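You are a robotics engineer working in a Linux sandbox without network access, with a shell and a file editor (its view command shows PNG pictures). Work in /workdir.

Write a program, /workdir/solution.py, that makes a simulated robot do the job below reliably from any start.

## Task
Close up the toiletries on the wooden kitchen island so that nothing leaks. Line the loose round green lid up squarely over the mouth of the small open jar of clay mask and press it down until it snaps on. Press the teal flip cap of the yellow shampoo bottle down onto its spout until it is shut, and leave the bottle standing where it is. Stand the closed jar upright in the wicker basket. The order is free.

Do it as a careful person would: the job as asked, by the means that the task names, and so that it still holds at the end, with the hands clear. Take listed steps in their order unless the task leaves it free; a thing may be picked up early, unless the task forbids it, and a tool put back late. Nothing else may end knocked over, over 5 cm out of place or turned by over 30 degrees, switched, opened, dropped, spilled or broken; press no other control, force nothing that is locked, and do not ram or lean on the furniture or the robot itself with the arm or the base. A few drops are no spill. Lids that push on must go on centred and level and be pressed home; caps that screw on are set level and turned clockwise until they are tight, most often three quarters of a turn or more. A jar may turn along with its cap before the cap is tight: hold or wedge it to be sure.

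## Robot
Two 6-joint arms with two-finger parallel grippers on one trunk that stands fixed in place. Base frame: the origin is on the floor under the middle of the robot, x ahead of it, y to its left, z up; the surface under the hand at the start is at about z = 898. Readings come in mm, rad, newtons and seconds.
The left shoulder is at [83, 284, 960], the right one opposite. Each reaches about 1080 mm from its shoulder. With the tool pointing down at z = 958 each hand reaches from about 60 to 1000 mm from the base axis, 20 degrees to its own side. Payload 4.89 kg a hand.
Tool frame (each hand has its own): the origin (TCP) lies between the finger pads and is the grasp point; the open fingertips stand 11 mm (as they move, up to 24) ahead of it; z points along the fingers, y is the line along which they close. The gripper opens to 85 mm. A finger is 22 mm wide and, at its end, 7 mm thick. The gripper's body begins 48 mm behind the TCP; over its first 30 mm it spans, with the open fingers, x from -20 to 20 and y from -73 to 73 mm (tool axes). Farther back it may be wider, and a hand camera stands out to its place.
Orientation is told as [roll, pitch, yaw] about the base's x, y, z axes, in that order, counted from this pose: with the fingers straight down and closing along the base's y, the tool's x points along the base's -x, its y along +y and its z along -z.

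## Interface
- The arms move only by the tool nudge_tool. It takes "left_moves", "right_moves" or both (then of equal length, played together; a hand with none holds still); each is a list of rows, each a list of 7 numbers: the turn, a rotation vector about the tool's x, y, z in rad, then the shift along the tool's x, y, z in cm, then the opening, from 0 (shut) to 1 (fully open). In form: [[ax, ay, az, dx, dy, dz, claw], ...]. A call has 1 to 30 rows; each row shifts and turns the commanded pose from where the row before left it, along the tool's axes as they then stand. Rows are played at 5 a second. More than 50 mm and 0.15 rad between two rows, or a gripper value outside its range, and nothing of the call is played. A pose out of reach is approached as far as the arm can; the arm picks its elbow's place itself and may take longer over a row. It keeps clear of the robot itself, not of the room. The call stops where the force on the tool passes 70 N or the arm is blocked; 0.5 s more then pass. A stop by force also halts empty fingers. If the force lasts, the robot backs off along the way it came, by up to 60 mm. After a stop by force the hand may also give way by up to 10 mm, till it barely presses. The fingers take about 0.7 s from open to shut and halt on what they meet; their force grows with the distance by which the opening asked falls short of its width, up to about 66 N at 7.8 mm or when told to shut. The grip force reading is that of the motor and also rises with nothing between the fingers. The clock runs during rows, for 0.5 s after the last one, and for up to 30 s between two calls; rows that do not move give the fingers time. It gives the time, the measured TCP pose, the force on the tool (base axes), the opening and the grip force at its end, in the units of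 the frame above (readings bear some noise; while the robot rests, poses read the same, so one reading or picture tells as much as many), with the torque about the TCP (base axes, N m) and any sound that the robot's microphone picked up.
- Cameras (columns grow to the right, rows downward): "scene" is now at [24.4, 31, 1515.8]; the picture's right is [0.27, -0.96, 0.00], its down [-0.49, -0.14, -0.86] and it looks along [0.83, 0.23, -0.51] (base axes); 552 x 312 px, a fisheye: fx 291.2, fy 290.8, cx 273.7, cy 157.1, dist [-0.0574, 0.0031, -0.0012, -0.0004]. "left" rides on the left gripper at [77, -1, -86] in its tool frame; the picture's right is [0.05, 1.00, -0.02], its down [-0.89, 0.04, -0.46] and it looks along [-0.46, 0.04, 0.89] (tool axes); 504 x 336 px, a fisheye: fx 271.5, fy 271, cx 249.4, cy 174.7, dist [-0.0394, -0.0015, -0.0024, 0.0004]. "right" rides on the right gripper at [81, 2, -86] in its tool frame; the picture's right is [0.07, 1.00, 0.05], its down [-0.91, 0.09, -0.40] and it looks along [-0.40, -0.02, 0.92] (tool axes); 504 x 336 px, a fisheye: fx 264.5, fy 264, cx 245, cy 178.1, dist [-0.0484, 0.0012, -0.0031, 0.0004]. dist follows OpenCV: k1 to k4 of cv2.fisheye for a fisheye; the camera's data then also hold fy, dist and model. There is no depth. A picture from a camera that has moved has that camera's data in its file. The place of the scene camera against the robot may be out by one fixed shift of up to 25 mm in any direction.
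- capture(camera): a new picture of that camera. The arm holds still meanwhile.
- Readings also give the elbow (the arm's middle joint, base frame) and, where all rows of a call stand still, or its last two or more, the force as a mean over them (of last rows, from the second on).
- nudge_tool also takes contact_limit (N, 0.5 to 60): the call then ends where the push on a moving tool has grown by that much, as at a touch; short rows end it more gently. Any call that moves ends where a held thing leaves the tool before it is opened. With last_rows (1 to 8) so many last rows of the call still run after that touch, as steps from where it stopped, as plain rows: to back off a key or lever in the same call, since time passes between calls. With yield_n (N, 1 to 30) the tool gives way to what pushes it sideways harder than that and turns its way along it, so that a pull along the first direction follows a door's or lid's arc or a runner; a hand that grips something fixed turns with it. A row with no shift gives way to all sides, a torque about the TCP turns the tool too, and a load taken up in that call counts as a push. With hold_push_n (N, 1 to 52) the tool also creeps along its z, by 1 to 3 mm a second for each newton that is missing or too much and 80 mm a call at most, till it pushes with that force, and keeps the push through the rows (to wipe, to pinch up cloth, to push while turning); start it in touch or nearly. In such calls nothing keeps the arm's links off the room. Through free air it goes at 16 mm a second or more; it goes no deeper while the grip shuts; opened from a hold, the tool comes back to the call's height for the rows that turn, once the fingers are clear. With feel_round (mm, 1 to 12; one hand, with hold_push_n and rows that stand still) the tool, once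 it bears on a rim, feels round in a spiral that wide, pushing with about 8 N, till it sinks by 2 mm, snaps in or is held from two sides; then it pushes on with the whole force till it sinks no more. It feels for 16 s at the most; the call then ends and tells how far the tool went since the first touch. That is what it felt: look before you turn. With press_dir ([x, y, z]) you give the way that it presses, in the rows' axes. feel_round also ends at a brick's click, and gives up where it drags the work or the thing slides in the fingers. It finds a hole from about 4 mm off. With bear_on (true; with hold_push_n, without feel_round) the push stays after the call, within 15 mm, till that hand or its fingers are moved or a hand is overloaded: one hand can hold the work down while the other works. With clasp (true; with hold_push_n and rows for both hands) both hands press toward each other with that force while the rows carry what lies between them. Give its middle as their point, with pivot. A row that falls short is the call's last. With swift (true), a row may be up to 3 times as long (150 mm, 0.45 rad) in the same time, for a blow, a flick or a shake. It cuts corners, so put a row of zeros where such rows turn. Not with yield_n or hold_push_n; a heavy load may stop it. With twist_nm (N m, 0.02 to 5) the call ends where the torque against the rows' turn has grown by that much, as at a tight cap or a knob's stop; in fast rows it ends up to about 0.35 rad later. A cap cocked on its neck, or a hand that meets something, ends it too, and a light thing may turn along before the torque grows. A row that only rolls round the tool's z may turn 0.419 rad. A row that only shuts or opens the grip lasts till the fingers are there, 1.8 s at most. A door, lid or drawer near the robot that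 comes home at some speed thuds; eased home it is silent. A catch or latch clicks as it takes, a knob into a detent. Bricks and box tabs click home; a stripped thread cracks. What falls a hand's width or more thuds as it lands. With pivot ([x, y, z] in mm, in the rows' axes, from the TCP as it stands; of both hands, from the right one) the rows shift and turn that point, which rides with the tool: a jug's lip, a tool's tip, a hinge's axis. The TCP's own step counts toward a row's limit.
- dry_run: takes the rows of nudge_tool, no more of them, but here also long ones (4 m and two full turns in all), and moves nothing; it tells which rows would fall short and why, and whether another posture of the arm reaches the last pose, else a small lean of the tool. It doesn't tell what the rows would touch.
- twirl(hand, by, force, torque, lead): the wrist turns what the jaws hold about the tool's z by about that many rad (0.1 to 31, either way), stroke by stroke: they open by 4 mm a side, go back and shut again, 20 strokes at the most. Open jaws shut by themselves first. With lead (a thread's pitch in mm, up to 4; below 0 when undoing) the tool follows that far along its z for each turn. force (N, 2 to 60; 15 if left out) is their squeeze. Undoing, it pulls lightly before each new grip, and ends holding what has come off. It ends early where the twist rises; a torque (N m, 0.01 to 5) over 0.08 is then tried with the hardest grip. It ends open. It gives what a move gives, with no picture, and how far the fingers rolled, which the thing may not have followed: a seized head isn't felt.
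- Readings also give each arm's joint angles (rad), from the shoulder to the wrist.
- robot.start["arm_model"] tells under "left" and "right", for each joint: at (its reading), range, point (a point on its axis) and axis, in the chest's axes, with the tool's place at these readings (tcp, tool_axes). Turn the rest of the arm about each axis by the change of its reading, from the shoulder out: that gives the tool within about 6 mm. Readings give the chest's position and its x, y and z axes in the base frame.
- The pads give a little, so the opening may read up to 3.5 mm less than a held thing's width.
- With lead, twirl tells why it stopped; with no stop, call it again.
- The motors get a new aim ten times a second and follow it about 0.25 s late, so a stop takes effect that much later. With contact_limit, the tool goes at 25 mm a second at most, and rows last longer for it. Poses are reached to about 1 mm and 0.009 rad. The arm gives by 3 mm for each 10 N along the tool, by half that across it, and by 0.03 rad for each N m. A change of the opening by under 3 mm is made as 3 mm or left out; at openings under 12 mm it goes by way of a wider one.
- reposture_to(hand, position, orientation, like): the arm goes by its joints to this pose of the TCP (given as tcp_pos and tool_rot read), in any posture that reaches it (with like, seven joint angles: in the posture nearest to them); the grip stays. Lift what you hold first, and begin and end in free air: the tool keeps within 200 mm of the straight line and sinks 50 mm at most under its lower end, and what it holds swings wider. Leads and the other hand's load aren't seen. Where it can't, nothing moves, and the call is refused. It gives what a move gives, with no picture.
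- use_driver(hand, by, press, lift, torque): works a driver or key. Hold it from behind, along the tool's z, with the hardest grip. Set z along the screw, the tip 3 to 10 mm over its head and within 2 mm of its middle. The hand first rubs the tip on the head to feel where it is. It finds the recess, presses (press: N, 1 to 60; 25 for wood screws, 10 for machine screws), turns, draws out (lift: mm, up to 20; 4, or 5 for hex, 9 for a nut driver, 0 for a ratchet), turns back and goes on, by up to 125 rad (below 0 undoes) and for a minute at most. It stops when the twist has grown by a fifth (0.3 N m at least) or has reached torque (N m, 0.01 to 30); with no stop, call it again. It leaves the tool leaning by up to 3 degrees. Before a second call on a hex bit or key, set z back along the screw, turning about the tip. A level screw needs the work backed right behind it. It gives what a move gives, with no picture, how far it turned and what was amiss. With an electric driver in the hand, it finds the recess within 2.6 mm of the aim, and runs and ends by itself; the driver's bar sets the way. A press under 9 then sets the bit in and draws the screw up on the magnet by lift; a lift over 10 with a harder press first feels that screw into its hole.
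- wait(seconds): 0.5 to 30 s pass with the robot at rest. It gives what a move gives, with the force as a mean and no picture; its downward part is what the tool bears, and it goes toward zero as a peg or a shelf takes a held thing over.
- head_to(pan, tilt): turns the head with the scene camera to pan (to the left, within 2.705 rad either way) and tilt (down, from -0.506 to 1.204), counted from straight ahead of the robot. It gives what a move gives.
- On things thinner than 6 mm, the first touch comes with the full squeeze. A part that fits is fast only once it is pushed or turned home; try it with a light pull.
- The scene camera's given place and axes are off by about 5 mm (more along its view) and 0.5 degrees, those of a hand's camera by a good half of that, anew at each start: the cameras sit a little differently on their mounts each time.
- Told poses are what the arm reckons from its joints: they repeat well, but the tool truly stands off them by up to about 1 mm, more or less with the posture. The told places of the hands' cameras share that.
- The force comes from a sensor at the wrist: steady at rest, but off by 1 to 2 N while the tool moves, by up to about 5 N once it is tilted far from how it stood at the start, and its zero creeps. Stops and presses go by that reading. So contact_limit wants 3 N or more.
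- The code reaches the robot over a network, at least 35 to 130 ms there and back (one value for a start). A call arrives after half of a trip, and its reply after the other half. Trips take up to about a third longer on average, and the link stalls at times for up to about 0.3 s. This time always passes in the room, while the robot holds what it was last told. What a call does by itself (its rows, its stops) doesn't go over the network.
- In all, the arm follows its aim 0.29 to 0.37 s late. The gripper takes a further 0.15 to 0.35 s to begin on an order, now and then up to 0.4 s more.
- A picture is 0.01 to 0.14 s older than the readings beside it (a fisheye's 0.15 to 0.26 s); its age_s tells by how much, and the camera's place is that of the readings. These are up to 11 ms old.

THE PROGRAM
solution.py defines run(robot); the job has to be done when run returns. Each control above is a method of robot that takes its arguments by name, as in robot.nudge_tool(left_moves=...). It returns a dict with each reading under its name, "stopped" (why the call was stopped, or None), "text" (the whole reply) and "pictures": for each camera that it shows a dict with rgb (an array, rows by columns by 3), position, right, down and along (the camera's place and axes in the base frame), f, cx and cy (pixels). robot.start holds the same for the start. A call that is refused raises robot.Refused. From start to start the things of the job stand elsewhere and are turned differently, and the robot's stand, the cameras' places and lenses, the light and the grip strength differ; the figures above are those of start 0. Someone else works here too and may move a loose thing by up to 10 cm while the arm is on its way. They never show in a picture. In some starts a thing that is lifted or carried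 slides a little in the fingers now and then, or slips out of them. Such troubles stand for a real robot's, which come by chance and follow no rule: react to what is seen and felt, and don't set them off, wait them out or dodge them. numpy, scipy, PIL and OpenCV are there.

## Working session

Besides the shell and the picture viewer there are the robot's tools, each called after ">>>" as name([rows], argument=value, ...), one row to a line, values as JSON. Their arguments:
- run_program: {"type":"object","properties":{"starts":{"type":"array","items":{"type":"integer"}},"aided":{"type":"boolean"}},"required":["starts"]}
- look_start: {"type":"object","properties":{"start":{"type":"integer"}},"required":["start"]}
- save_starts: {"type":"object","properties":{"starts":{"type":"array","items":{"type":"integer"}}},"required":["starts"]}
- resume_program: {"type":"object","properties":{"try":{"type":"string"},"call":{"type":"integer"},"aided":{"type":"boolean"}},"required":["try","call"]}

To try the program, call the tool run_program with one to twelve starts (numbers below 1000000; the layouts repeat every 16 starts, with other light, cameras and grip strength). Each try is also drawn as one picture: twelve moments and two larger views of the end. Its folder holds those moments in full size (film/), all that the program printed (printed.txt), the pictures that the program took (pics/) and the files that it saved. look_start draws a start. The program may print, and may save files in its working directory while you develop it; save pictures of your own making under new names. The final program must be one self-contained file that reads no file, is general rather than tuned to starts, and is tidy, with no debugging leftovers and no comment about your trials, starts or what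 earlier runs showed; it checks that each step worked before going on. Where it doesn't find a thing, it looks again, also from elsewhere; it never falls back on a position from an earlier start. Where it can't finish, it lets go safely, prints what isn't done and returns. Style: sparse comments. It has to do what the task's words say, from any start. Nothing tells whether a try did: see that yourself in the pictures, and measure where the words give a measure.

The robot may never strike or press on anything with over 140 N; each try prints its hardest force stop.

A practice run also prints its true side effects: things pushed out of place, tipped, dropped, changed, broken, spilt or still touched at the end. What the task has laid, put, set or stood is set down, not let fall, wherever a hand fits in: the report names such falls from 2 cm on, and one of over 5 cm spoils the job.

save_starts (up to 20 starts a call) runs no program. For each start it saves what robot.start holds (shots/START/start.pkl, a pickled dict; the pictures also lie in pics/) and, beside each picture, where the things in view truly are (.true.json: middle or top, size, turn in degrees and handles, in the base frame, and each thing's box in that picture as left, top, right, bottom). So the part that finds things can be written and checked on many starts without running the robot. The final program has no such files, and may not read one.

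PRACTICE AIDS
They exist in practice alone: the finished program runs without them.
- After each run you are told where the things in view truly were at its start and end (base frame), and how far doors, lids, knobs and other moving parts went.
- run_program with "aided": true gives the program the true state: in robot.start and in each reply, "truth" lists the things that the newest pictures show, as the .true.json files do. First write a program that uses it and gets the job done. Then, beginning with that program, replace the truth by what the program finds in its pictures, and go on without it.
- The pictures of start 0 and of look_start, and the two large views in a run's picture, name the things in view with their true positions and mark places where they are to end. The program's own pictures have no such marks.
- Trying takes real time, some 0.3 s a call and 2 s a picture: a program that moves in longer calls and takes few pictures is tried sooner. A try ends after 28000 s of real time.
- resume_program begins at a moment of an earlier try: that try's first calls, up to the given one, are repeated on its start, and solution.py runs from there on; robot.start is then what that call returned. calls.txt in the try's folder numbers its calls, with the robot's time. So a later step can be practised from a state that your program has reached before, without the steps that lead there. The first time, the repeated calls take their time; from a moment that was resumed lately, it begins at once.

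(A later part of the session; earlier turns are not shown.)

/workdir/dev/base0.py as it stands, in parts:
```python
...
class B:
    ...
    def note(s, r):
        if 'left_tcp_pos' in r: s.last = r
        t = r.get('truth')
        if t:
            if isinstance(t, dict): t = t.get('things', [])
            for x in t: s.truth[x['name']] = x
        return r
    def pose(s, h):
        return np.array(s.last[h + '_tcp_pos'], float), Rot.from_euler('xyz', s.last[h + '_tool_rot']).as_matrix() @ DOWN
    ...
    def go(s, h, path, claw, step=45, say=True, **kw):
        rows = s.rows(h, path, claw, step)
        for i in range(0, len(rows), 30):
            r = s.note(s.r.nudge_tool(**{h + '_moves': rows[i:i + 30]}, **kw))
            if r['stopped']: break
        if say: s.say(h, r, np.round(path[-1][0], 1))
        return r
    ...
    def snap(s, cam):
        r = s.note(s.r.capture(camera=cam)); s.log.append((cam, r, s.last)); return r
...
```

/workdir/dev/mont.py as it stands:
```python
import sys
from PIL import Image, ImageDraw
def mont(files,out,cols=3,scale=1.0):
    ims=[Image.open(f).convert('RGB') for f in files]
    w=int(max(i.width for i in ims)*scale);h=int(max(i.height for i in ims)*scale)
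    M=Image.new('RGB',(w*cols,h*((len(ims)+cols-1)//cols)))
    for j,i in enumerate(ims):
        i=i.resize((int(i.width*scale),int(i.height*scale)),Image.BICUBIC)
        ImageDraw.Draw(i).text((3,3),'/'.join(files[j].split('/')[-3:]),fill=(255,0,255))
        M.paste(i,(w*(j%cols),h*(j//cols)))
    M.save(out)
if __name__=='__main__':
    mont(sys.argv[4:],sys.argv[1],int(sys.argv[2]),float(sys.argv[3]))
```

View /tmp/m.png

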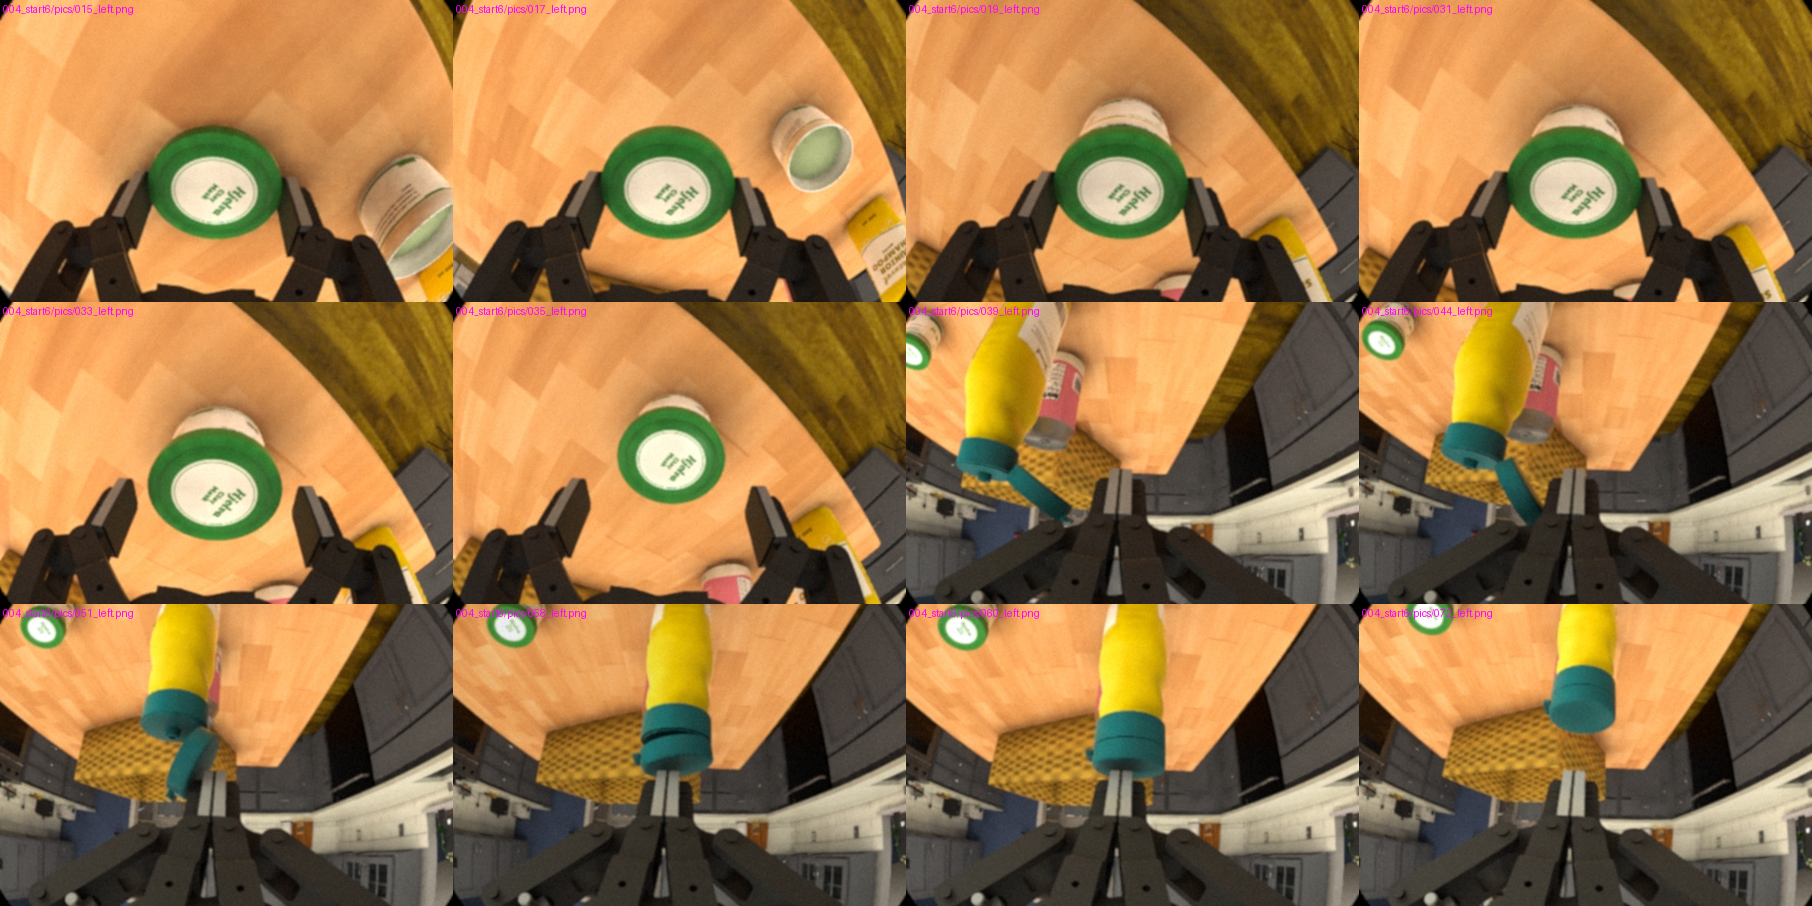

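```bash
cd /workdir && python3 - <<'E'
import json,glob
seen={}
for f in glob.glob('shots/*/pics/*.true.json'):
    for t in json.load(open(f))['things']:
        if 'size' in t: seen.setdefault(t['name'],set()).add((tuple(t['size']),t.get('tilt')))
for k,v in seen.items(): print(k,sorted(v)[:3],len(v))
E
cat > dev/a_geom.py <<'E'
"""Snap the lid on the clay mask jar, shut the shampoo's flip cap and stand the jar in the basket.

Lengths are in mm, angles in rad, places in the base frame.
"""
import itertools
import math

import cv2
import numpy as np
from scipy import ndimage, optimize
from scipy.spatial.transform import Rotation

HANDS = ("left", "right")
SIDE = {"left": 1.0, "right": -1.0}
UP = np.array([0.0, 0.0, 1.0])
TOOL_DOWN = np.diag([-1.0, 1.0, -1.0])


class Trouble(Exception):
    """A step did not work."""


# ---------------------------------------------------------------- geometry

def unit(v):
    return v / np.linalg.norm(v, axis=-1, keepdims=True)


def heading(angle):
    return np.stack([np.cos(angle), np.sin(angle), np.zeros_like(angle, float)], -1)


def turn(vector):
    return Rotation.from_rotvec(vector).as_matrix()


def turn_between(a, b):
    return Rotation.from_matrix(a.T @ b).as_rotvec()


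def tool_axes(yaw, lean=0.0):
    """Fingers closing level, across `yaw`, and leaning from straight down toward `yaw`."""
    return turn(UP * yaw) @ turn([0.0, -lean, 0.0]) @ TOOL_DOWN


def at_height(point, z):
    return np.array([point[0], point[1], z], float)


def flat_distance(a, b):
    return np.linalg.norm(np.asarray(a)[..., :2] - np.asarray(b)[..., :2], axis=-1)


def circle(centre, radius, count):
    return centre + radius * heading(np.arange(count) * 2 * math.pi / count)


def fingertip(width):
    """How far the fingertips stand ahead of the TCP at this opening."""
    return math.sqrt(57.0 ** 2 - (width / 2 - 6) ** 2) - 32.8


class Kinematics:
    """One arm, elbow up. A posture is (heading, shoulder, elbow, lean out, lean aside, roll)."""

    LOW = np.array([-2.0, -1.2, 0.22, -0.9, -1.1, -2.9])
    HIGH = np.array([2.0, 1.7, 2.6, 1.6, 1.1, 2.9])

    def __init__(self, model, chest):
        point, axis = np.array(model["point"]), np.array(model["axis"])
        tcp, along = np.array(model["tcp"]), -axis[6] * np.sign(axis[6] @ (point[6] - model["tcp"]))
        across = axis[1]

        def in_plane(v):
            return np.linalg.norm(v - across * (v @ across))

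        self.base = point[0] + chest
        self.tool = (tcp - point[5]) @ along
        wrist = tcp - along * self.tool
        self.upper, self.fore = in_plane(point[3] - point[1]), in_plane(point[4] - point[3])
        self.neck = in_plane(wrist - point[4])
        self.offset = (wrist - point[0]) @ across

    def solve(self, tcp, axes):
        """Postures for tool poses, NaN where out of reach."""
        x, z = axes[..., 0], axes[..., 2]
        wrist = tcp - z * self.tool - self.base
        with np.errstate(invalid="ignore"):
            head = (np.arctan2(wrist[..., 1], wrist[..., 0])
                    - np.arcsin(self.offset / np.hypot(wrist[..., 0], wrist[..., 1])))
            out, across = heading(head), heading(head + math.pi / 2)
            neck = unit(np.cross(z, across))
            joint = wrist - neck * self.neck
            far, high = (joint * out).sum(-1), joint[..., 2]
            elbow = np.arccos((far ** 2 + high ** 2 - self.upper ** 2 - self.fore ** 2)
                              / (2 * self.upper * self.fore))
            shoulder = np.arctan2(far, high) - np.arctan2(self.fore * np.sin(elbow),
                                                          self.upper + self.fore * np.cos(elbow))
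            q = np.stack([head, shoulder, elbow, np.arctan2(neck[..., 2], (neck * out).sum(-1)),
                          np.arcsin((z * across).sum(-1)),
                          np.arctan2((x * np.cross(neck, z)).sum(-1), -(x * neck).sum(-1))], -1)
            good = ((q >= self.LOW) & (q <= self.HIGH)).all(-1)
        return np.where(good[..., None], q, np.nan)

    def place(self, q):
        """TCP, tool axes and the points elbow, forearm's end, neck and wrist for postures."""
        out, across = heading(q[..., 0]), heading(q[..., 0] + math.pi / 2)
        shoulder, elbow, lean, aside, roll = (q[..., i, None] for i in range(1, 6))
        middle = self.base + self.upper * (out * np.sin(shoulder) + UP * np.cos(shoulder))
        end = middle + self.fore * (out * np.sin(shoulder + elbow) + UP * np.cos(shoulder + elbow))
        neck = out * np.cos(lean) + UP * np.sin(lean)
        bend = end + across * self.offset
        wrist = bend + neck * self.neck
        z = np.cross(across, neck) * np.cos(aside) + across * np.sin(aside)
        x = np.cross(neck, z) * np.sin(roll) - neck * np.cos(roll)
        return wrist + z * self.tool, np.stack([x, np.cross(z, x), z], -1), (middle, end, bend, wrist)


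E
cat > /tmp/t.py <<'E'
import pickle
exec(open('/workdir/dev/a_geom.py').read())
s=pickle.load(open('/workdir/shots/6/start.pkl','rb'))
for h in HANDS:
    k=Kinematics(s['arm_model'][h],np.array(s['chest position'])); print(vars(k))
    for cam,r,last in pickle.load(open('/workdir/runs/003_start6/log.pkl','rb'))[-3:]:
        p=np.array(last[h+'_tcp_pos']);R=Rotation.from_euler('xyz',last[h+'_tool_rot']).as_matrix()@TOOL_DOWN
        q=k.solve(p,R); P,A,j=k.place(q)
        print(q.round(3),last[h+'_joint angles'],np.abs(P-p).max().round(5),np.abs(A-R).max().round(5),j[0].round(),last[h+'_elbow'])
for i in list(range(20)):
    s=pickle.load(open(f'/workdir/shots/{i}/start.pkl','rb'))
    o=[]
    for h in HANDS:
        p=np.array(s[h+'_tcp_pos']);R=Rotation.from_euler('xyz',s[h+'_tool_rot']).as_matrix()@TOOL_DOWN
        c=s['pictures'][h]; o+=[(R.T@(c['position']-p)).round(),(R.T@c['along']).round(2),c['f']]
    if i<8: print(*o)
E
python3 /tmp/t.py
```

```text
clay mask jar [((64.0, 64.0, 49.0), 0)] 1
lid [((72.0, 72.0, 10.0), 0)] 1
cart basket [((276.0, 334.0), None), ((277.0, 334.0), None), ((277.0, 335.0), None)] 11
mug [((117.0, 80.0, 95.0), 0)] 1
brown sugar canister [((104.0, 104.0, 170.0), 0)] 1
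junior shampoo bottle [((76.0, 44.0, 195.0), 0)] 1
black beans can [((75.0, 75.0, 110.0), 0)] 1
chili can [((75.0, 75.0, 110.0), 0)] 1
pineapple can [((75.0, 75.0, 110.0), 0)] 1
spaghetti box [((70.0, 35.0, 260.0), 0)] 1
{'base': array([ 60., 420., 960.]), 'tool': np.float64(242.0392), 'upper': np.float64(424.9881602703925), 'fore': np.float64(391.9537343226388), 'neck': np.float64(99.97358975805635), 'offset': np.float64(-133.955837196032)}
[ 0.46  -0.011  1.802  0.338 -0.631  1.05 ] [-0.461, -0.012, 0.0, 1.803, 2.129, 0.939, -1.051] 0.0 0.0 [  56.  418. 1385.] [59.2, 412.2, 1384.8]
[ 0.503 -0.003  1.975  0.351 -0.734  1.063] [-0.503, -0.003, 0.0, 1.976, 2.325, 0.838, -1.063] 0.0 0.0 [  59.  419. 1385.] [62.0, 413.1, 1385.1]
[-0.138  0.093  1.814  0.518  0.503 -0.699] [0.138, 0.093, 0.0, 1.815, 2.426, 2.073, 0.698] 0.0 0.0 [  99.  415. 1383.] [98.2, 408.1, 1383.3]
{'base': array([  60., -420.,  960.]), 'tool': np.float64(242.03352), 'upper': np.float64(425.00001877098384), 'fore': np.float64(391.9755830173228), 'neck': np.float64(99.99525891520055), 'offset': np.float64(134.0278414075608)}
[-0.23  -0.422  1.473  0.     0.    -0.231] [-0.23, -0.422, 0.0, 1.473, 1.051, 1.571, -0.232] 0.0 0.0 [-109. -380. 1348.] [-108.0, -373.0, 1347.9]
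[-0.23  -0.422  1.473  0.     0.    -0.231] [-0.23, -0.422, 0.0, 1.473, 1.051, 1.571, -0.232] 0.0 0.0 [-109. -380. 1348.] [-108.0, -373.0, 1347.9]
[-0.231 -0.422  1.473  0.     0.    -0.232] [-0.23, -0.422, 0.0, 1.473, 1.051, 1.571, -0.232] 0.0 0.0 [-109. -380. 1348.] [-107.9, -374.0, 1348.0]
[ 76.  -0. -86.] [-0.46  0.04  0.89] 271.5 [ 82.   1. -85.] [-0.4  -0.02  0.92] 264.5
[ 82.   1. -82.] [-0.36 -0.07  0.93] 284.2 [ 81.   3. -83.] [-0.47 -0.06  0.88] 260.3
[ 75.   4. -80.] [-0.42 -0.    0.91] 286.2 [ 79.  -2. -79.] [-0.37 -0.05  0.93] 270.2
[ 81.   4. -86.] [-0.41 -0.02  0.91] 261.8 [ 81.   3. -82.] [-0.49  0.06  0.87] 271.5
[ 77.   0. -80.] [-0.47 -0.01  0.88] 258.0 [ 79.   3. -85.] [-0.39 -0.05  0.92] 278.1
[ 78.   3. -83.] [-0.38  0.03  0.93] 264.6 [ 77.  -3. -83.] [-0.47  0.    0.88] 259.7
[ 79.   6. -82.] [-0.49  0.01  0.87] 269.8 [ 79.   2. -82.] [-0.41  0.    0.91] 276.3
[ 77.   2. -83.] [-0.36  0.03  0.93] 290.3 [ 81.   2. -82.] [-0.49  0.01  0.87] 254.8
```

```bash
cd /workdir && cat > dev/e3.py <<'E'
import pickle
def run(robot):
    b = B(robot)
    kin = {h: Kinematics(robot.start['arm_model'][h], np.array(robot.start['chest position'])) for h in HANDS}
    def jgo(h, p, R):
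        q0 = kin[h].solve(*b.pose(h)); q1 = kin[h].solve(np.array(p, float), R)
        n = int(max(2, np.abs(q1 - q0).max() / 0.12))
        P, A, _ = kin[h].place(np.linspace(q0, q1, n + 1)[1:])
        b.go(h, list(zip(P, A)), 1, say=False)
    for h in HANDS:
        b.go(h, [(at_height(b.pose(h)[0], 1340), None), ([330, 520 * SIDE[h], 1340], tool_axes(0))], 1, say=False)
    b.note(robot.head_to(pan=0, tilt=0.65)); b.snap('scene')
    for h in HANDS:
        s = SIDE[h]
        for x, y, yaw in [(430, 470, -90), (640, 490, -90), (820, 460, -90), (900, 230, -170), (780, 50, 70), (610, -10, 90), (420, -10, 80)]:
            cam = np.array([x, y * s, 1400.0]); d = cam - kin[h].base; a = math.atan2(d[1], d[0])
            for lean in np.arange(0, 1.2, 0.05):
                R = turn(heading(a - math.pi / 2) * lean) @ tool_axes(math.radians(yaw) * s)
                p = cam - R @ [80, 0, -84]
                q = kin[h].solve(p, R)
                if q[2] > 0.35: break
            else:
                print('no', h, x, y); continue
            jgo(h, p, R); b.snap(h)
        jgo(h, [330, 520 * s, 1340], tool_axes(0))
    pickle.dump((b.log, b.truth, robot.start), open('log.pkl', 'wb'))
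E
cat dev/a_geom.py dev/base0.py dev/e3.py > solution.py
cat > /tmp/t.py <<'E'
exec(open('/workdir/solution.py').read())
s_=pickle.load(open('/workdir/shots/6/start.pkl','rb'))
h='left';s=1
k=Kinematics(s_['arm_model'][h],np.array(s_['chest position']))
q0=k.solve(np.array([330,520,1340.]),tool_axes(0))
for x, y, yaw in [(430, 470, -90), (640, 490, -90), (820, 460, -90), (900, 230, -170), (780, 50, 70), (610, -10, 90), (420, -10, 80)]:
    cam = np.array([x, y * s, 1400.0]); d = cam - k.base; a = math.atan2(d[1], d[0])
    for lean in np.arange(0, 1.2, 0.05):
        R = turn(heading(a - math.pi / 2) * lean) @ tool_axes(math.radians(yaw) * s)
        p = cam - R @ [80, 0, -84]
        q = k.solve(p, R)
        if q[2] > 0.35: break
    print(round(lean,2),p.round(),q.round(2),k.place(np.linspace(q0,q,20))[0][:,2].min()); q0=q
E
python3 /tmp/t.py
```

```text
0.0 [ 430.  390. 1316.] [ 0.29 -0.24  1.32  0.    0.    1.86] 1316.0
0.0 [ 640.  410. 1316.] [0.22 0.29 0.77 0.   0.   1.79] 1316.0
0.45 [ 857.  382. 1323.] [ 0.13  0.62  0.43  0.45 -0.03  1.69] 1316.0
0.45 [ 864.  206. 1292.] [-0.08  0.72  0.36  0.45 -0.06  2.87] 1292.2712861413968
0.6 [ 851.  103. 1325.] [-0.18  0.7   0.37  0.58 -0.17 -1.45] 1292.2712861413968
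0.0 [ 610.   70. 1316.] [-0.36  0.56  0.35  0.    0.   -1.93] 1312.0954908294614
0.0 [ 434.   69. 1316.] [-0.49  0.11  1.    0.    0.   -1.89] 1316.0
```

>>> run_program(starts=[0,1,2,3,4,5,6,7,8,9,10,11], aided=true)

```text
start 0: the program ran to its end; ended at 70 s after 36 calls; force stops 0; side effects: none; picture: runs/005_start0/film.png
truly, at the start (base frame, mm): clay mask jar middle [736.0, 425.0, 922.0], turned -27.0 degrees; junior shampoo bottle flip lid middle [875.0, 423.0, 1112.0], turned to 110.0 degrees (shut 0.0, open 150.0); lid middle [540.0, 51.0, 903.0], turned -35.0 degrees
truly, at the end (base frame, mm): clay mask jar middle [736.0, 425.0, 922.0], turned -27.0 degrees; junior shampoo bottle flip lid middle [875.0, 423.0, 1112.0], turned to 110.0 degrees (shut 0.0, open 150.0); cart basket top [870.0, 35.0, 904.0], turned -26.0 degrees
truly, parts that move: junior shampoo bottle flip lid turns from 0 (shut) to 150 (open) degrees: 110 at the start, 110 to 110 on the way, 110 at the end

start 1: the program ran to its end; ended at 71 s after 36 calls; force stops 0; side effects: none; picture: runs/005_start1/film.png
truly, at the start (base frame, mm): clay mask jar middle [581.0, -213.0, 931.0], turned 61.0 degrees; junior shampoo bottle flip lid middle [910.0, 16.0, 1116.0], turned to 129.9 degrees (shut 0.0, open 150.0); cart basket top [842.0, -405.0, 912.0], turned -148.0 degrees; lid middle [567.0, -104.0, 911.0], turned -49.0 degrees
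truly, at the end (base frame, mm): clay mask jar middle [581.0, -213.0, 931.0], turned 61.0 degrees; junior shampoo bottle flip lid middle [910.0, 16.0, 1116.0], turned to 129.9 degrees (shut 0.0, open 150.0); cart basket top [842.0, -405.0, 912.0], turned -148.0 degrees
truly, parts that move: junior shampoo bottle flip lid turns from 0 (shut) to 150 (open) degrees: 129.9 at the start, 129.9 to 129.9 on the way, 129.9 at the end

start 2: the program ran to its end; ended at 69 s after 36 calls; force stops 0; side effects: none; picture: runs/005_start2/film.png
truly, at the start (base frame, mm): clay mask jar middle [720.0, 40.0, 932.0], turned 52.0 degrees; junior shampoo bottle flip lid middle [965.0, 238.0, 1122.0], turned to 106.6 degrees (shut 0.0, open 150.0); cart basket top [930.0, -261.0, 913.0], turned -142.0 degrees; lid middle [584.0, -41.0, 912.0], turned -46.0 degrees
truly, at the end (base frame, mm): clay mask jar middle [720.0, 40.0, 932.0], turned 52.0 degrees; junior shampoo bottle flip lid middle [965.0, 238.0, 1122.0], turned to 106.6 degrees (shut 0.0, open 150.0); cart basket top [930.0, -261.0, 913.0], turned -142.0 degrees
truly, parts that move: junior shampoo bottle flip lid turns from 0 (shut) to 150 (open) degrees: 106.6 at the start, 106.6 to 106.6 on the way, 106.6 at the end

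start 3: the program ran to its end; ended at 70 s after 36 calls; force stops 0; side effects: none; picture: runs/005_start3/film.png
truly, at the start (base frame, mm): clay mask jar middle [815.0, 282.0, 919.0], turned 177.0 degrees; junior shampoo bottle flip lid middle [968.0, 288.0, 1104.0], turned to 129.7 degrees (shut 0.0, open 150.0); lid middle [570.0, -45.0, 899.0], turned -47.0 degrees
truly, at the end (base frame, mm): clay mask jar middle [815.0, 282.0, 919.0], turned 177.0 degrees; junior shampoo bottle flip lid middle [968.0, 288.0, 1104.0], turned to 129.7 degrees (shut 0.0, open 150.0); cart basket top [1006.0, -247.0, 900.0], turned -138.0 degrees
truly, parts that move: junior shampoo bottle flip lid turns from 0 (shut) to 150 (open) degrees: 129.7 at the start, 129.7 to 129.7 on the way, 129.7 at the end

start 4: the program ran to its end; ended at 70 s after 36 calls; force stops 0; side effects: none; picture: runs/005_start4/film.png
truly, at the start (base frame, mm): clay mask jar middle [653.0, -119.0, 917.0], turned -74.0 degrees; junior shampoo bottle flip lid middle [856.0, 63.0, 1101.0], turned to 131.2 degrees (shut 0.0, open 150.0); cart basket top [912.0, -259.0, 899.0], turned 120.0 degrees; spaghetti box middle [676.0, 113.0, 1023.0], turned -115.0 degrees; lid middle [530.0, -87.0, 897.0], turned -46.0 degrees
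truly, at the end (base frame, mm): clay mask jar middle [653.0, -119.0, 917.0], turned -74.0 degrees; junior shampoo bottle flip lid middle [856.0, 63.0, 1101.0], turned to 131.2 degrees (shut 0.0, open 150.0); cart basket top [912.0, -259.0, 899.0], turned 120.0 degrees
truly, parts that move: junior shampoo bottle flip lid turns from 0 (shut) to 150 (open) degrees: 131.2 at the start, 131.2 to 131.2 on the way, 131.2 at the end

start 5: the program ran to its end; ended at 73 s after 36 calls; force stops 0; side effects: none; picture: runs/005_start5/film.png
truly, at the start (base frame, mm): clay mask jar middle [710.0, 116.0, 921.0], turned 6.0 degrees; junior shampoo bottle flip lid middle [912.0, 59.0, 1101.0], turned to 146.3 degrees (shut 0.0, open 150.0); cart basket top [802.0, -231.0, 903.0], turned -141.0 degrees; lid middle [558.0, -60.0, 902.0], turned -45.0 degrees
truly, at the end (base frame, mm): clay mask jar middle [710.0, 116.0, 921.0], turned 6.0 degrees; junior shampoo bottle flip lid middle [912.0, 59.0, 1101.0], turned to 146.3 degrees (shut 0.0, open 150.0); cart basket top [802.0, -231.0, 903.0], turned -141.0 degrees
truly, parts that move: junior shampoo bottle flip lid turns from 0 (shut) to 150 (open) degrees: 146.3 at the start, 146.3 to 146.3 on the way, 146.3 at the end

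start 6: the program ran to its end; ended at 71 s after 36 calls; force stops 0; side effects: none; picture: runs/005_start6/film.png
truly, at the start (base frame, mm): clay mask jar middle [585.0, 203.0, 916.0], turned 109.0 degrees; junior shampoo bottle flip lid middle [726.0, 396.0, 1095.0], turned to 148.3 degrees (shut 0.0, open 150.0); lid middle [580.0, 83.0, 897.0], turned -33.0 degrees
truly, at the end (base frame, mm): clay mask jar middle [585.0, 203.0, 916.0], turned 109.0 degrees; junior shampoo bottle flip lid middle [726.0, 396.0, 1095.0], turned to 148.3 degrees (shut 0.0, open 150.0)
truly, parts that move: junior shampoo bottle flip lid turns from 0 (shut) to 150 (open) degrees: 148.3 at the start, 148.3 to 148.3 on the way, 148.3 at the end

start 7: the program ran to its end; ended at 68 s after 36 calls; force stops 0; side effects: none; picture: runs/005_start7/film.png
truly, at the start (base frame, mm): clay mask jar middle [838.0, 124.0, 934.0], turned 86.0 degrees; junior shampoo bottle flip lid middle [924.0, 222.0, 1113.0], turned to 148.0 degrees (shut 0.0, open 150.0); lid middle [532.0, -78.0, 914.0], turned -45.0 degrees
truly, at the end (base frame, mm): clay mask jar middle [838.0, 124.0, 934.0], turned 86.0 degrees; junior shampoo bottle flip lid middle [924.0, 222.0, 1113.0], turned to 148.0 degrees (shut 0.0, open 150.0); cart basket top [904.0, -329.0, 915.0], turned -172.0 degrees
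truly, parts that move: junior shampoo bottle flip lid turns from 0 (shut) to 150 (open) degrees: 148 at the start, 148 to 148 on the way, 148 at the end

start 8: the program ran to its end; ended at 69 s after 36 calls; force stops 0; side effects: none; picture: runs/005_start8/film.png
truly, at the start (base frame, mm): clay mask jar middle [681.0, -222.0, 924.0], turned 177.0 degrees; junior shampoo bottle flip lid middle [875.0, -32.0, 1108.0], turned to 132.7 degrees (shut 0.0, open 150.0); cart basket top [866.0, -376.0, 905.0], turned -48.0 degrees; lid middle [535.0, -172.0, 904.0], turned -52.0 degrees
truly, at the end (base frame, mm): clay mask jar middle [681.0, -222.0, 924.0], turned 177.0 degrees; junior shampoo bottle flip lid middle [875.0, -32.0, 1108.0], turned to 132.7 degrees (shut 0.0, open 150.0); cart basket top [866.0, -376.0, 905.0], turned -48.0 degrees
truly, parts that move: junior shampoo bottle flip lid turns from 0 (shut) to 150 (open) degrees: 132.7 at the start, 132.7 to 132.7 on the way, 132.7 at the end

start 9: the program ran to its end; ended at 71 s after 36 calls; force stops 0; side effects: none; picture: runs/005_start9/film.png
truly, at the start (base frame, mm): clay mask jar middle [685.0, 128.0, 932.0], turned -59.0 degrees; junior shampoo bottle flip lid middle [894.0, 74.0, 1118.0], turned to 124.3 degrees (shut 0.0, open 150.0); lid middle [559.0, -67.0, 912.0], turned -42.0 degrees; chili can middle [676.0, -64.0, 962.0], turned 45.0 degrees
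truly, at the end (base frame, mm): clay mask jar middle [685.0, 128.0, 932.0], turned -59.0 degrees; junior shampoo bottle flip lid middle [894.0, 74.0, 1118.0], turned to 124.3 degrees (shut 0.0, open 150.0)
truly, parts that move: junior shampoo bottle flip lid turns from 0 (shut) to 150 (open) degrees: 124.3 at the start, 124.3 to 124.3 on the way, 124.3 at the end

start 10: the program ran to its end; ended at 70 s after 36 calls; force stops 0; side effects: none; picture: runs/005_start10/film.png
truly, at the start (base frame, mm): clay mask jar middle [624.0, -181.0, 921.0], turned 176.0 degrees; junior shampoo bottle flip lid middle [947.0, 61.0, 1112.0], turned to 103.3 degrees (shut 0.0, open 150.0); cart basket top [1020.0, -274.0, 902.0], turned 49.0 degrees; lid middle [602.0, -45.0, 901.0], turned -54.0 degrees
truly, at the end (base frame, mm): clay mask jar middle [624.0, -181.0, 921.0], turned 176.0 degrees; junior shampoo bottle flip lid middle [947.0, 61.0, 1112.0], turned to 103.3 degrees (shut 0.0, open 150.0); cart basket top [1020.0, -274.0, 902.0], turned 49.0 degrees
truly, parts that move: junior shampoo bottle flip lid turns from 0 (shut) to 150 (open) degrees: 103.3 at the start, 103.3 to 103.3 on the way, 103.3 at the end

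start 11: the program ran to its end; ended at 68 s after 36 calls; force stops 0; side effects: none; picture: runs/005_start11/film.png
truly, at the start (base frame, mm): clay mask jar middle [535.0, 273.0, 917.0], turned 82.0 degrees; junior shampoo bottle flip lid middle [680.0, 413.0, 1101.0], turned to 131.4 degrees (shut 0.0, open 150.0); cart basket top [767.0, -72.0, 898.0], turned 76.0 degrees; lid middle [544.0, 86.0, 897.0], turned -33.0 degrees; junior shampoo bottle middle [656.0, 384.0, 990.0], turned -38.0 degrees
truly, at the end (base frame, mm): clay mask jar middle [535.0, 273.0, 917.0], turned 82.0 degrees; junior shampoo bottle flip lid middle [680.0, 413.0, 1101.0], turned to 131.4 degrees (shut 0.0, open 150.0); cart basket top [767.0, -72.0, 898.0], turned 76.0 degrees
truly, parts that move: junior shampoo bottle flip lid turns from 0 (shut) to 150 (open) degrees: 131.4 at the start, 131.4 to 131.4 on the way, 131.4 at the end
```

```bash
cd /workdir; python3 dev/mont.py /tmp/m.png 4 0.85 $(ls runs/005_start4/pics/*.png | grep -v 000_)
```

```text
(no output)
```

View /tmp/m.png

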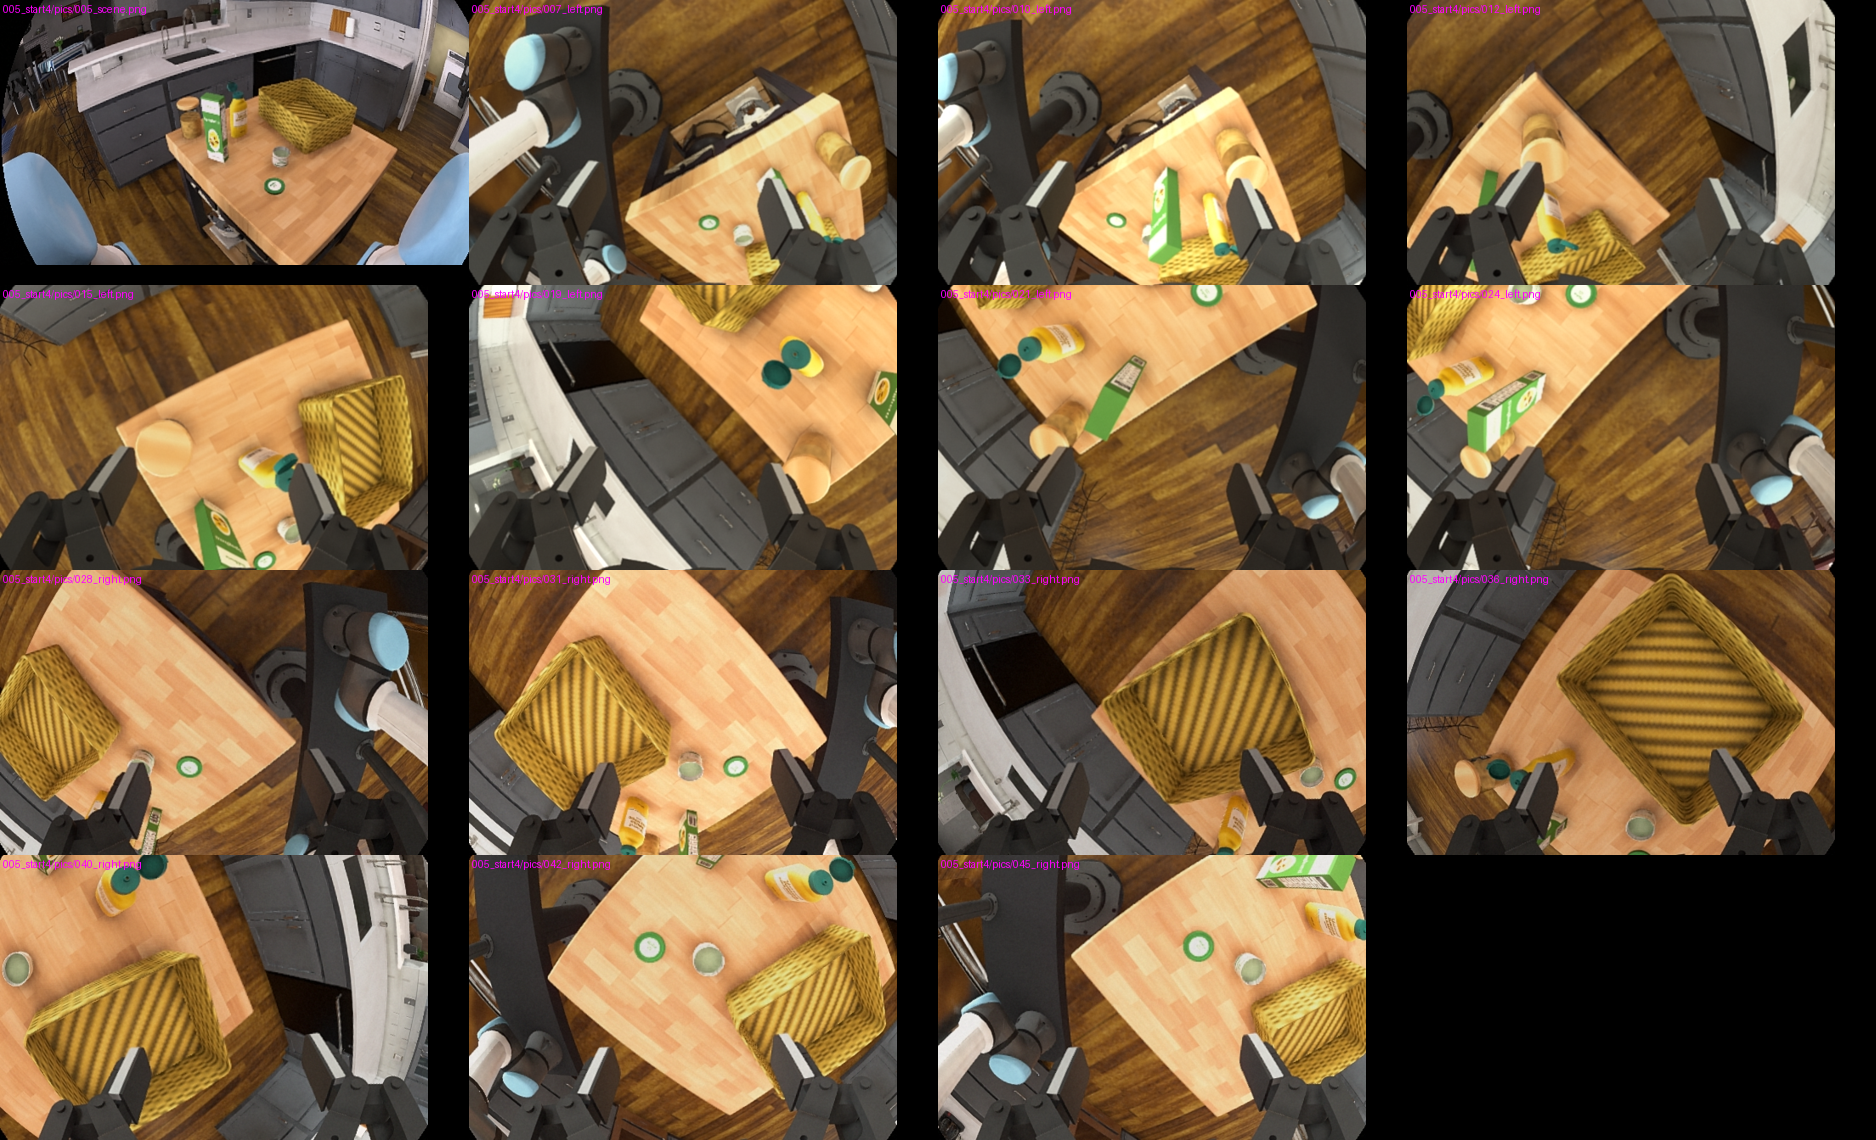

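>>> run_program(starts=[12,13,14,15,16,103,106,109,110,114,115,104], aided=true)

```text
start 12: the program ran to its end; ended at 70 s after 36 calls; force stops 0; side effects: none; picture: runs/006_start12/film.png
truly, at the start (base frame, mm): clay mask jar middle [600.0, 63.0, 928.0], turned -166.0 degrees; junior shampoo bottle flip lid middle [787.0, 264.0, 1118.0], turned to 105.8 degrees (shut 0.0, open 150.0); lid middle [523.0, -13.0, 908.0], turned -40.0 degrees; brown sugar canister middle [655.0, -216.0, 988.0], turned -86.0 degrees; mug middle [641.0, 218.0, 950.0], turned -68.0 degrees
truly, at the end (base frame, mm): clay mask jar middle [600.0, 63.0, 928.0], turned -166.0 degrees; junior shampoo bottle flip lid middle [787.0, 264.0, 1118.0], turned to 105.8 degrees (shut 0.0, open 150.0); cart basket top [989.0, -55.0, 909.0], turned 123.0 degrees
truly, parts that move: junior shampoo bottle flip lid turns from 0 (shut) to 150 (open) degrees: 105.8 at the start, 105.8 to 105.8 on the way, 105.8 at the end

start 13: the program ran to its end; ended at 69 s after 36 calls; force stops 0; side effects: none; picture: runs/006_start13/film.png
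truly, at the start (base frame, mm): clay mask jar middle [723.0, -13.0, 925.0], turned -12.0 degrees; junior shampoo bottle flip lid middle [982.0, -46.0, 1107.0], turned to 139.2 degrees (shut 0.0, open 150.0); pineapple can middle [621.0, -246.0, 955.0], turned 84.0 degrees
truly, at the end (base frame, mm): clay mask jar middle [723.0, -13.0, 925.0], turned -12.0 degrees; junior shampoo bottle flip lid middle [982.0, -46.0, 1107.0], turned to 139.2 degrees (shut 0.0, open 150.0); cart basket top [908.0, -431.0, 906.0], turned 139.0 degrees
truly, parts that move: junior shampoo bottle flip lid turns from 0 (shut) to 150 (open) degrees: 139.2 at the start, 139.2 to 139.2 on the way, 139.2 at the end

start 14: the program ran to its end; ended at 68 s after 36 calls; force stops 0; side effects: none; picture: runs/006_start14/film.png
truly, at the start (base frame, mm): clay mask jar middle [670.0, 180.0, 931.0], turned -163.0 degrees; junior shampoo bottle flip lid middle [930.0, 346.0, 1121.0], turned to 104.9 degrees (shut 0.0, open 150.0); cart basket top [991.0, -124.0, 912.0], turned 47.0 degrees; lid middle [584.0, -3.0, 911.0], turned -41.0 degrees
truly, at the end (base frame, mm): clay mask jar middle [670.0, 180.0, 931.0], turned -163.0 degrees; junior shampoo bottle flip lid middle [930.0, 346.0, 1121.0], turned to 104.9 degrees (shut 0.0, open 150.0); cart basket top [991.0, -124.0, 912.0], turned 47.0 degrees
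truly, parts that move: junior shampoo bottle flip lid turns from 0 (shut) to 150 (open) degrees: 104.9 at the start, 104.9 to 104.9 on the way, 104.9 at the end

start 15: the program ran to its end; ended at 68 s after 36 calls; force stops 0; side effects: none; picture: runs/006_start15/film.png
truly, at the start (base frame, mm): clay mask jar middle [525.0, 93.0, 932.0], turned 58.0 degrees; junior shampoo bottle flip lid middle [782.0, 293.0, 1113.0], turned to 138.9 degrees (shut 0.0, open 150.0); lid middle [590.0, -14.0, 912.0], turned -44.0 degrees; junior shampoo bottle middle [756.0, 264.0, 1004.0], turned -42.0 degrees
truly, at the end (base frame, mm): clay mask jar middle [525.0, 93.0, 932.0], turned 58.0 degrees; junior shampoo bottle flip lid middle [782.0, 293.0, 1113.0], turned to 138.9 degrees (shut 0.0, open 150.0); cart basket top [977.0, 58.0, 913.0], turned -90.0 degrees
truly, parts that move: junior shampoo bottle flip lid turns from 0 (shut) to 150 (open) degrees: 138.9 at the start, 138.9 to 138.9 on the way, 138.9 at the end

start 16: the program ran to its end; ended at 67 s after 36 calls; force stops 0; side effects: none; picture: runs/006_start16/film.png
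truly, at the start (base frame, mm): clay mask jar middle [735.0, 426.0, 922.0], turned -27.0 degrees; junior shampoo bottle flip lid middle [875.0, 423.0, 1112.0], turned to 110.0 degrees (shut 0.0, open 150.0); lid middle [540.0, 51.0, 903.0], turned -35.0 degrees
truly, at the end (base frame, mm): clay mask jar middle [735.0, 426.0, 922.0], turned -27.0 degrees; junior shampoo bottle flip lid middle [875.0, 423.0, 1112.0], turned to 110.0 degrees (shut 0.0, open 150.0); cart basket top [870.0, 35.0, 904.0], turned -26.0 degrees
truly, parts that move: junior shampoo bottle flip lid turns from 0 (shut) to 150 (open) degrees: 110 at the start, 110 to 110 on the way, 110 at the end

start 103: the program ran to its end; ended at 68 s after 36 calls; force stops 0; side effects: none; picture: runs/006_start103/film.png
truly, at the start (base frame, mm): clay mask jar middle [838.0, 125.0, 934.0], turned 86.0 degrees; junior shampoo bottle flip lid middle [924.0, 222.0, 1113.0], turned to 148.0 degrees (shut 0.0, open 150.0); lid middle [532.0, -78.0, 914.0], turned -45.0 degrees
truly, at the end (base frame, mm): clay mask jar middle [838.0, 125.0, 934.0], turned 86.0 degrees; junior shampoo bottle flip lid middle [924.0, 222.0, 1113.0], turned to 148.0 degrees (shut 0.0, open 150.0); cart basket top [904.0, -329.0, 915.0], turned -172.0 degrees
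truly, parts that move: junior shampoo bottle flip lid turns from 0 (shut) to 150 (open) degrees: 148 at the start, 148 to 148 on the way, 148 at the end

start 106: the program ran to its end; ended at 70 s after 36 calls; force stops 0; side effects: none; picture: runs/006_start106/film.png
truly, at the start (base frame, mm): clay mask jar middle [624.0, -181.0, 921.0], turned 176.0 degrees; junior shampoo bottle flip lid middle [947.0, 61.0, 1112.0], turned to 103.3 degrees (shut 0.0, open 150.0); cart basket top [1020.0, -274.0, 902.0], turned 49.0 degrees
truly, at the end (base frame, mm): clay mask jar middle [624.0, -181.0, 921.0], turned 176.0 degrees; junior shampoo bottle flip lid middle [947.0, 61.0, 1112.0], turned to 103.3 degrees (shut 0.0, open 150.0); cart basket top [1020.0, -274.0, 902.0], turned 49.0 degrees
truly, parts that move: junior shampoo bottle flip lid turns from 0 (shut) to 150 (open) degrees: 103.3 at the start, 103.3 to 103.3 on the way, 103.3 at the end

start 109: the program ran to its end; ended at 67 s after 36 calls; force stops 0; side effects: none; picture: runs/006_start109/film.png
truly, at the start (base frame, mm): clay mask jar middle [723.0, -13.0, 925.0], turned -12.0 degrees; junior shampoo bottle flip lid middle [982.0, -46.0, 1107.0], turned to 139.2 degrees (shut 0.0, open 150.0)
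truly, at the end (base frame, mm): clay mask jar middle [723.0, -13.0, 925.0], turned -12.0 degrees; junior shampoo bottle flip lid middle [982.0, -46.0, 1107.0], turned to 139.2 degrees (shut 0.0, open 150.0); cart basket top [908.0, -431.0, 906.0], turned 139.0 degrees
truly, parts that move: junior shampoo bottle flip lid turns from 0 (shut) to 150 (open) degrees: 139.2 at the start, 139.2 to 139.2 on the way, 139.2 at the end

start 110: the program ran to its end; ended at 69 s after 36 calls; force stops 0; side effects: none; picture: runs/006_start110/film.png
truly, at the start (base frame, mm): clay mask jar middle [670.0, 180.0, 931.0], turned -163.0 degrees; junior shampoo bottle flip lid middle [930.0, 346.0, 1121.0], turned to 104.9 degrees (shut 0.0, open 150.0); cart basket top [991.0, -124.0, 912.0], turned 47.0 degrees; lid middle [584.0, -3.0, 911.0], turned -41.0 degrees
truly, at the end (base frame, mm): clay mask jar middle [670.0, 180.0, 931.0], turned -163.0 degrees; junior shampoo bottle flip lid middle [930.0, 346.0, 1121.0], turned to 104.9 degrees (shut 0.0, open 150.0); cart basket top [991.0, -124.0, 912.0], turned 47.0 degrees
truly, parts that move: junior shampoo bottle flip lid turns from 0 (shut) to 150 (open) degrees: 104.9 at the start, 104.9 to 104.9 on the way, 104.9 at the end

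start 114: the program ran to its end; ended at 69 s after 36 calls; force stops 0; side effects: none; picture: runs/006_start114/film.png
truly, at the start (base frame, mm): clay mask jar middle [720.0, 40.0, 932.0], turned 52.0 degrees; junior shampoo bottle flip lid middle [965.0, 238.0, 1122.0], turned to 106.6 degrees (shut 0.0, open 150.0); cart basket top [930.0, -261.0, 913.0], turned -142.0 degrees; lid middle [584.0, -41.0, 912.0], turned -46.0 degrees
truly, at the end (base frame, mm): clay mask jar middle [720.0, 40.0, 932.0], turned 52.0 degrees; junior shampoo bottle flip lid middle [965.0, 238.0, 1122.0], turned to 106.6 degrees (shut 0.0, open 150.0); cart basket top [930.0, -261.0, 913.0], turned -142.0 degrees
truly, parts that move: junior shampoo bottle flip lid turns from 0 (shut) to 150 (open) degrees: 106.6 at the start, 106.6 to 106.6 on the way, 106.6 at the end

start 115: the program ran to its end; ended at 70 s after 36 calls; force stops 0; side effects: none; picture: runs/006_start115/film.png
truly, at the start (base frame, mm): clay mask jar middle [815.0, 282.0, 919.0], turned 177.0 degrees; junior shampoo bottle flip lid middle [968.0, 288.0, 1104.0], turned to 129.7 degrees (shut 0.0, open 150.0); cart basket top [1006.0, -247.0, 900.0], turned -138.0 degrees; lid middle [570.0, -45.0, 899.0], turned -47.0 degrees
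truly, at the end (base frame, mm): clay mask jar middle [815.0, 282.0, 919.0], turned 177.0 degrees; junior shampoo bottle flip lid middle [968.0, 288.0, 1104.0], turned to 129.7 degrees (shut 0.0, open 150.0); cart basket top [1006.0, -247.0, 900.0], turned -138.0 degrees
truly, parts that move: junior shampoo bottle flip lid turns from 0 (shut) to 150 (open) degrees: 129.7 at the start, 129.7 to 129.7 on the way, 129.7 at the end

start 104: the program ran to its end; ended at 71 s after 36 calls; force stops 0; side effects: none; picture: runs/006_start104/film.png
truly, at the start (base frame, mm): clay mask jar middle [681.0, -222.0, 924.0], turned 177.0 degrees; junior shampoo bottle flip lid middle [875.0, -32.0, 1108.0], turned to 132.7 degrees (shut 0.0, open 150.0); cart basket top [866.0, -376.0, 905.0], turned -48.0 degrees
truly, at the end (base frame, mm): clay mask jar middle [681.0, -222.0, 924.0], turned 177.0 degrees; junior shampoo bottle flip lid middle [875.0, -32.0, 1108.0], turned to 132.7 degrees (shut 0.0, open 150.0); cart basket top [866.0, -376.0, 905.0], turned -48.0 degrees
truly, parts that move: junior shampoo bottle flip lid turns from 0 (shut) to 150 (open) degrees: 132.7 at the start, 132.7 to 132.7 on the way, 132.7 at the end
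```

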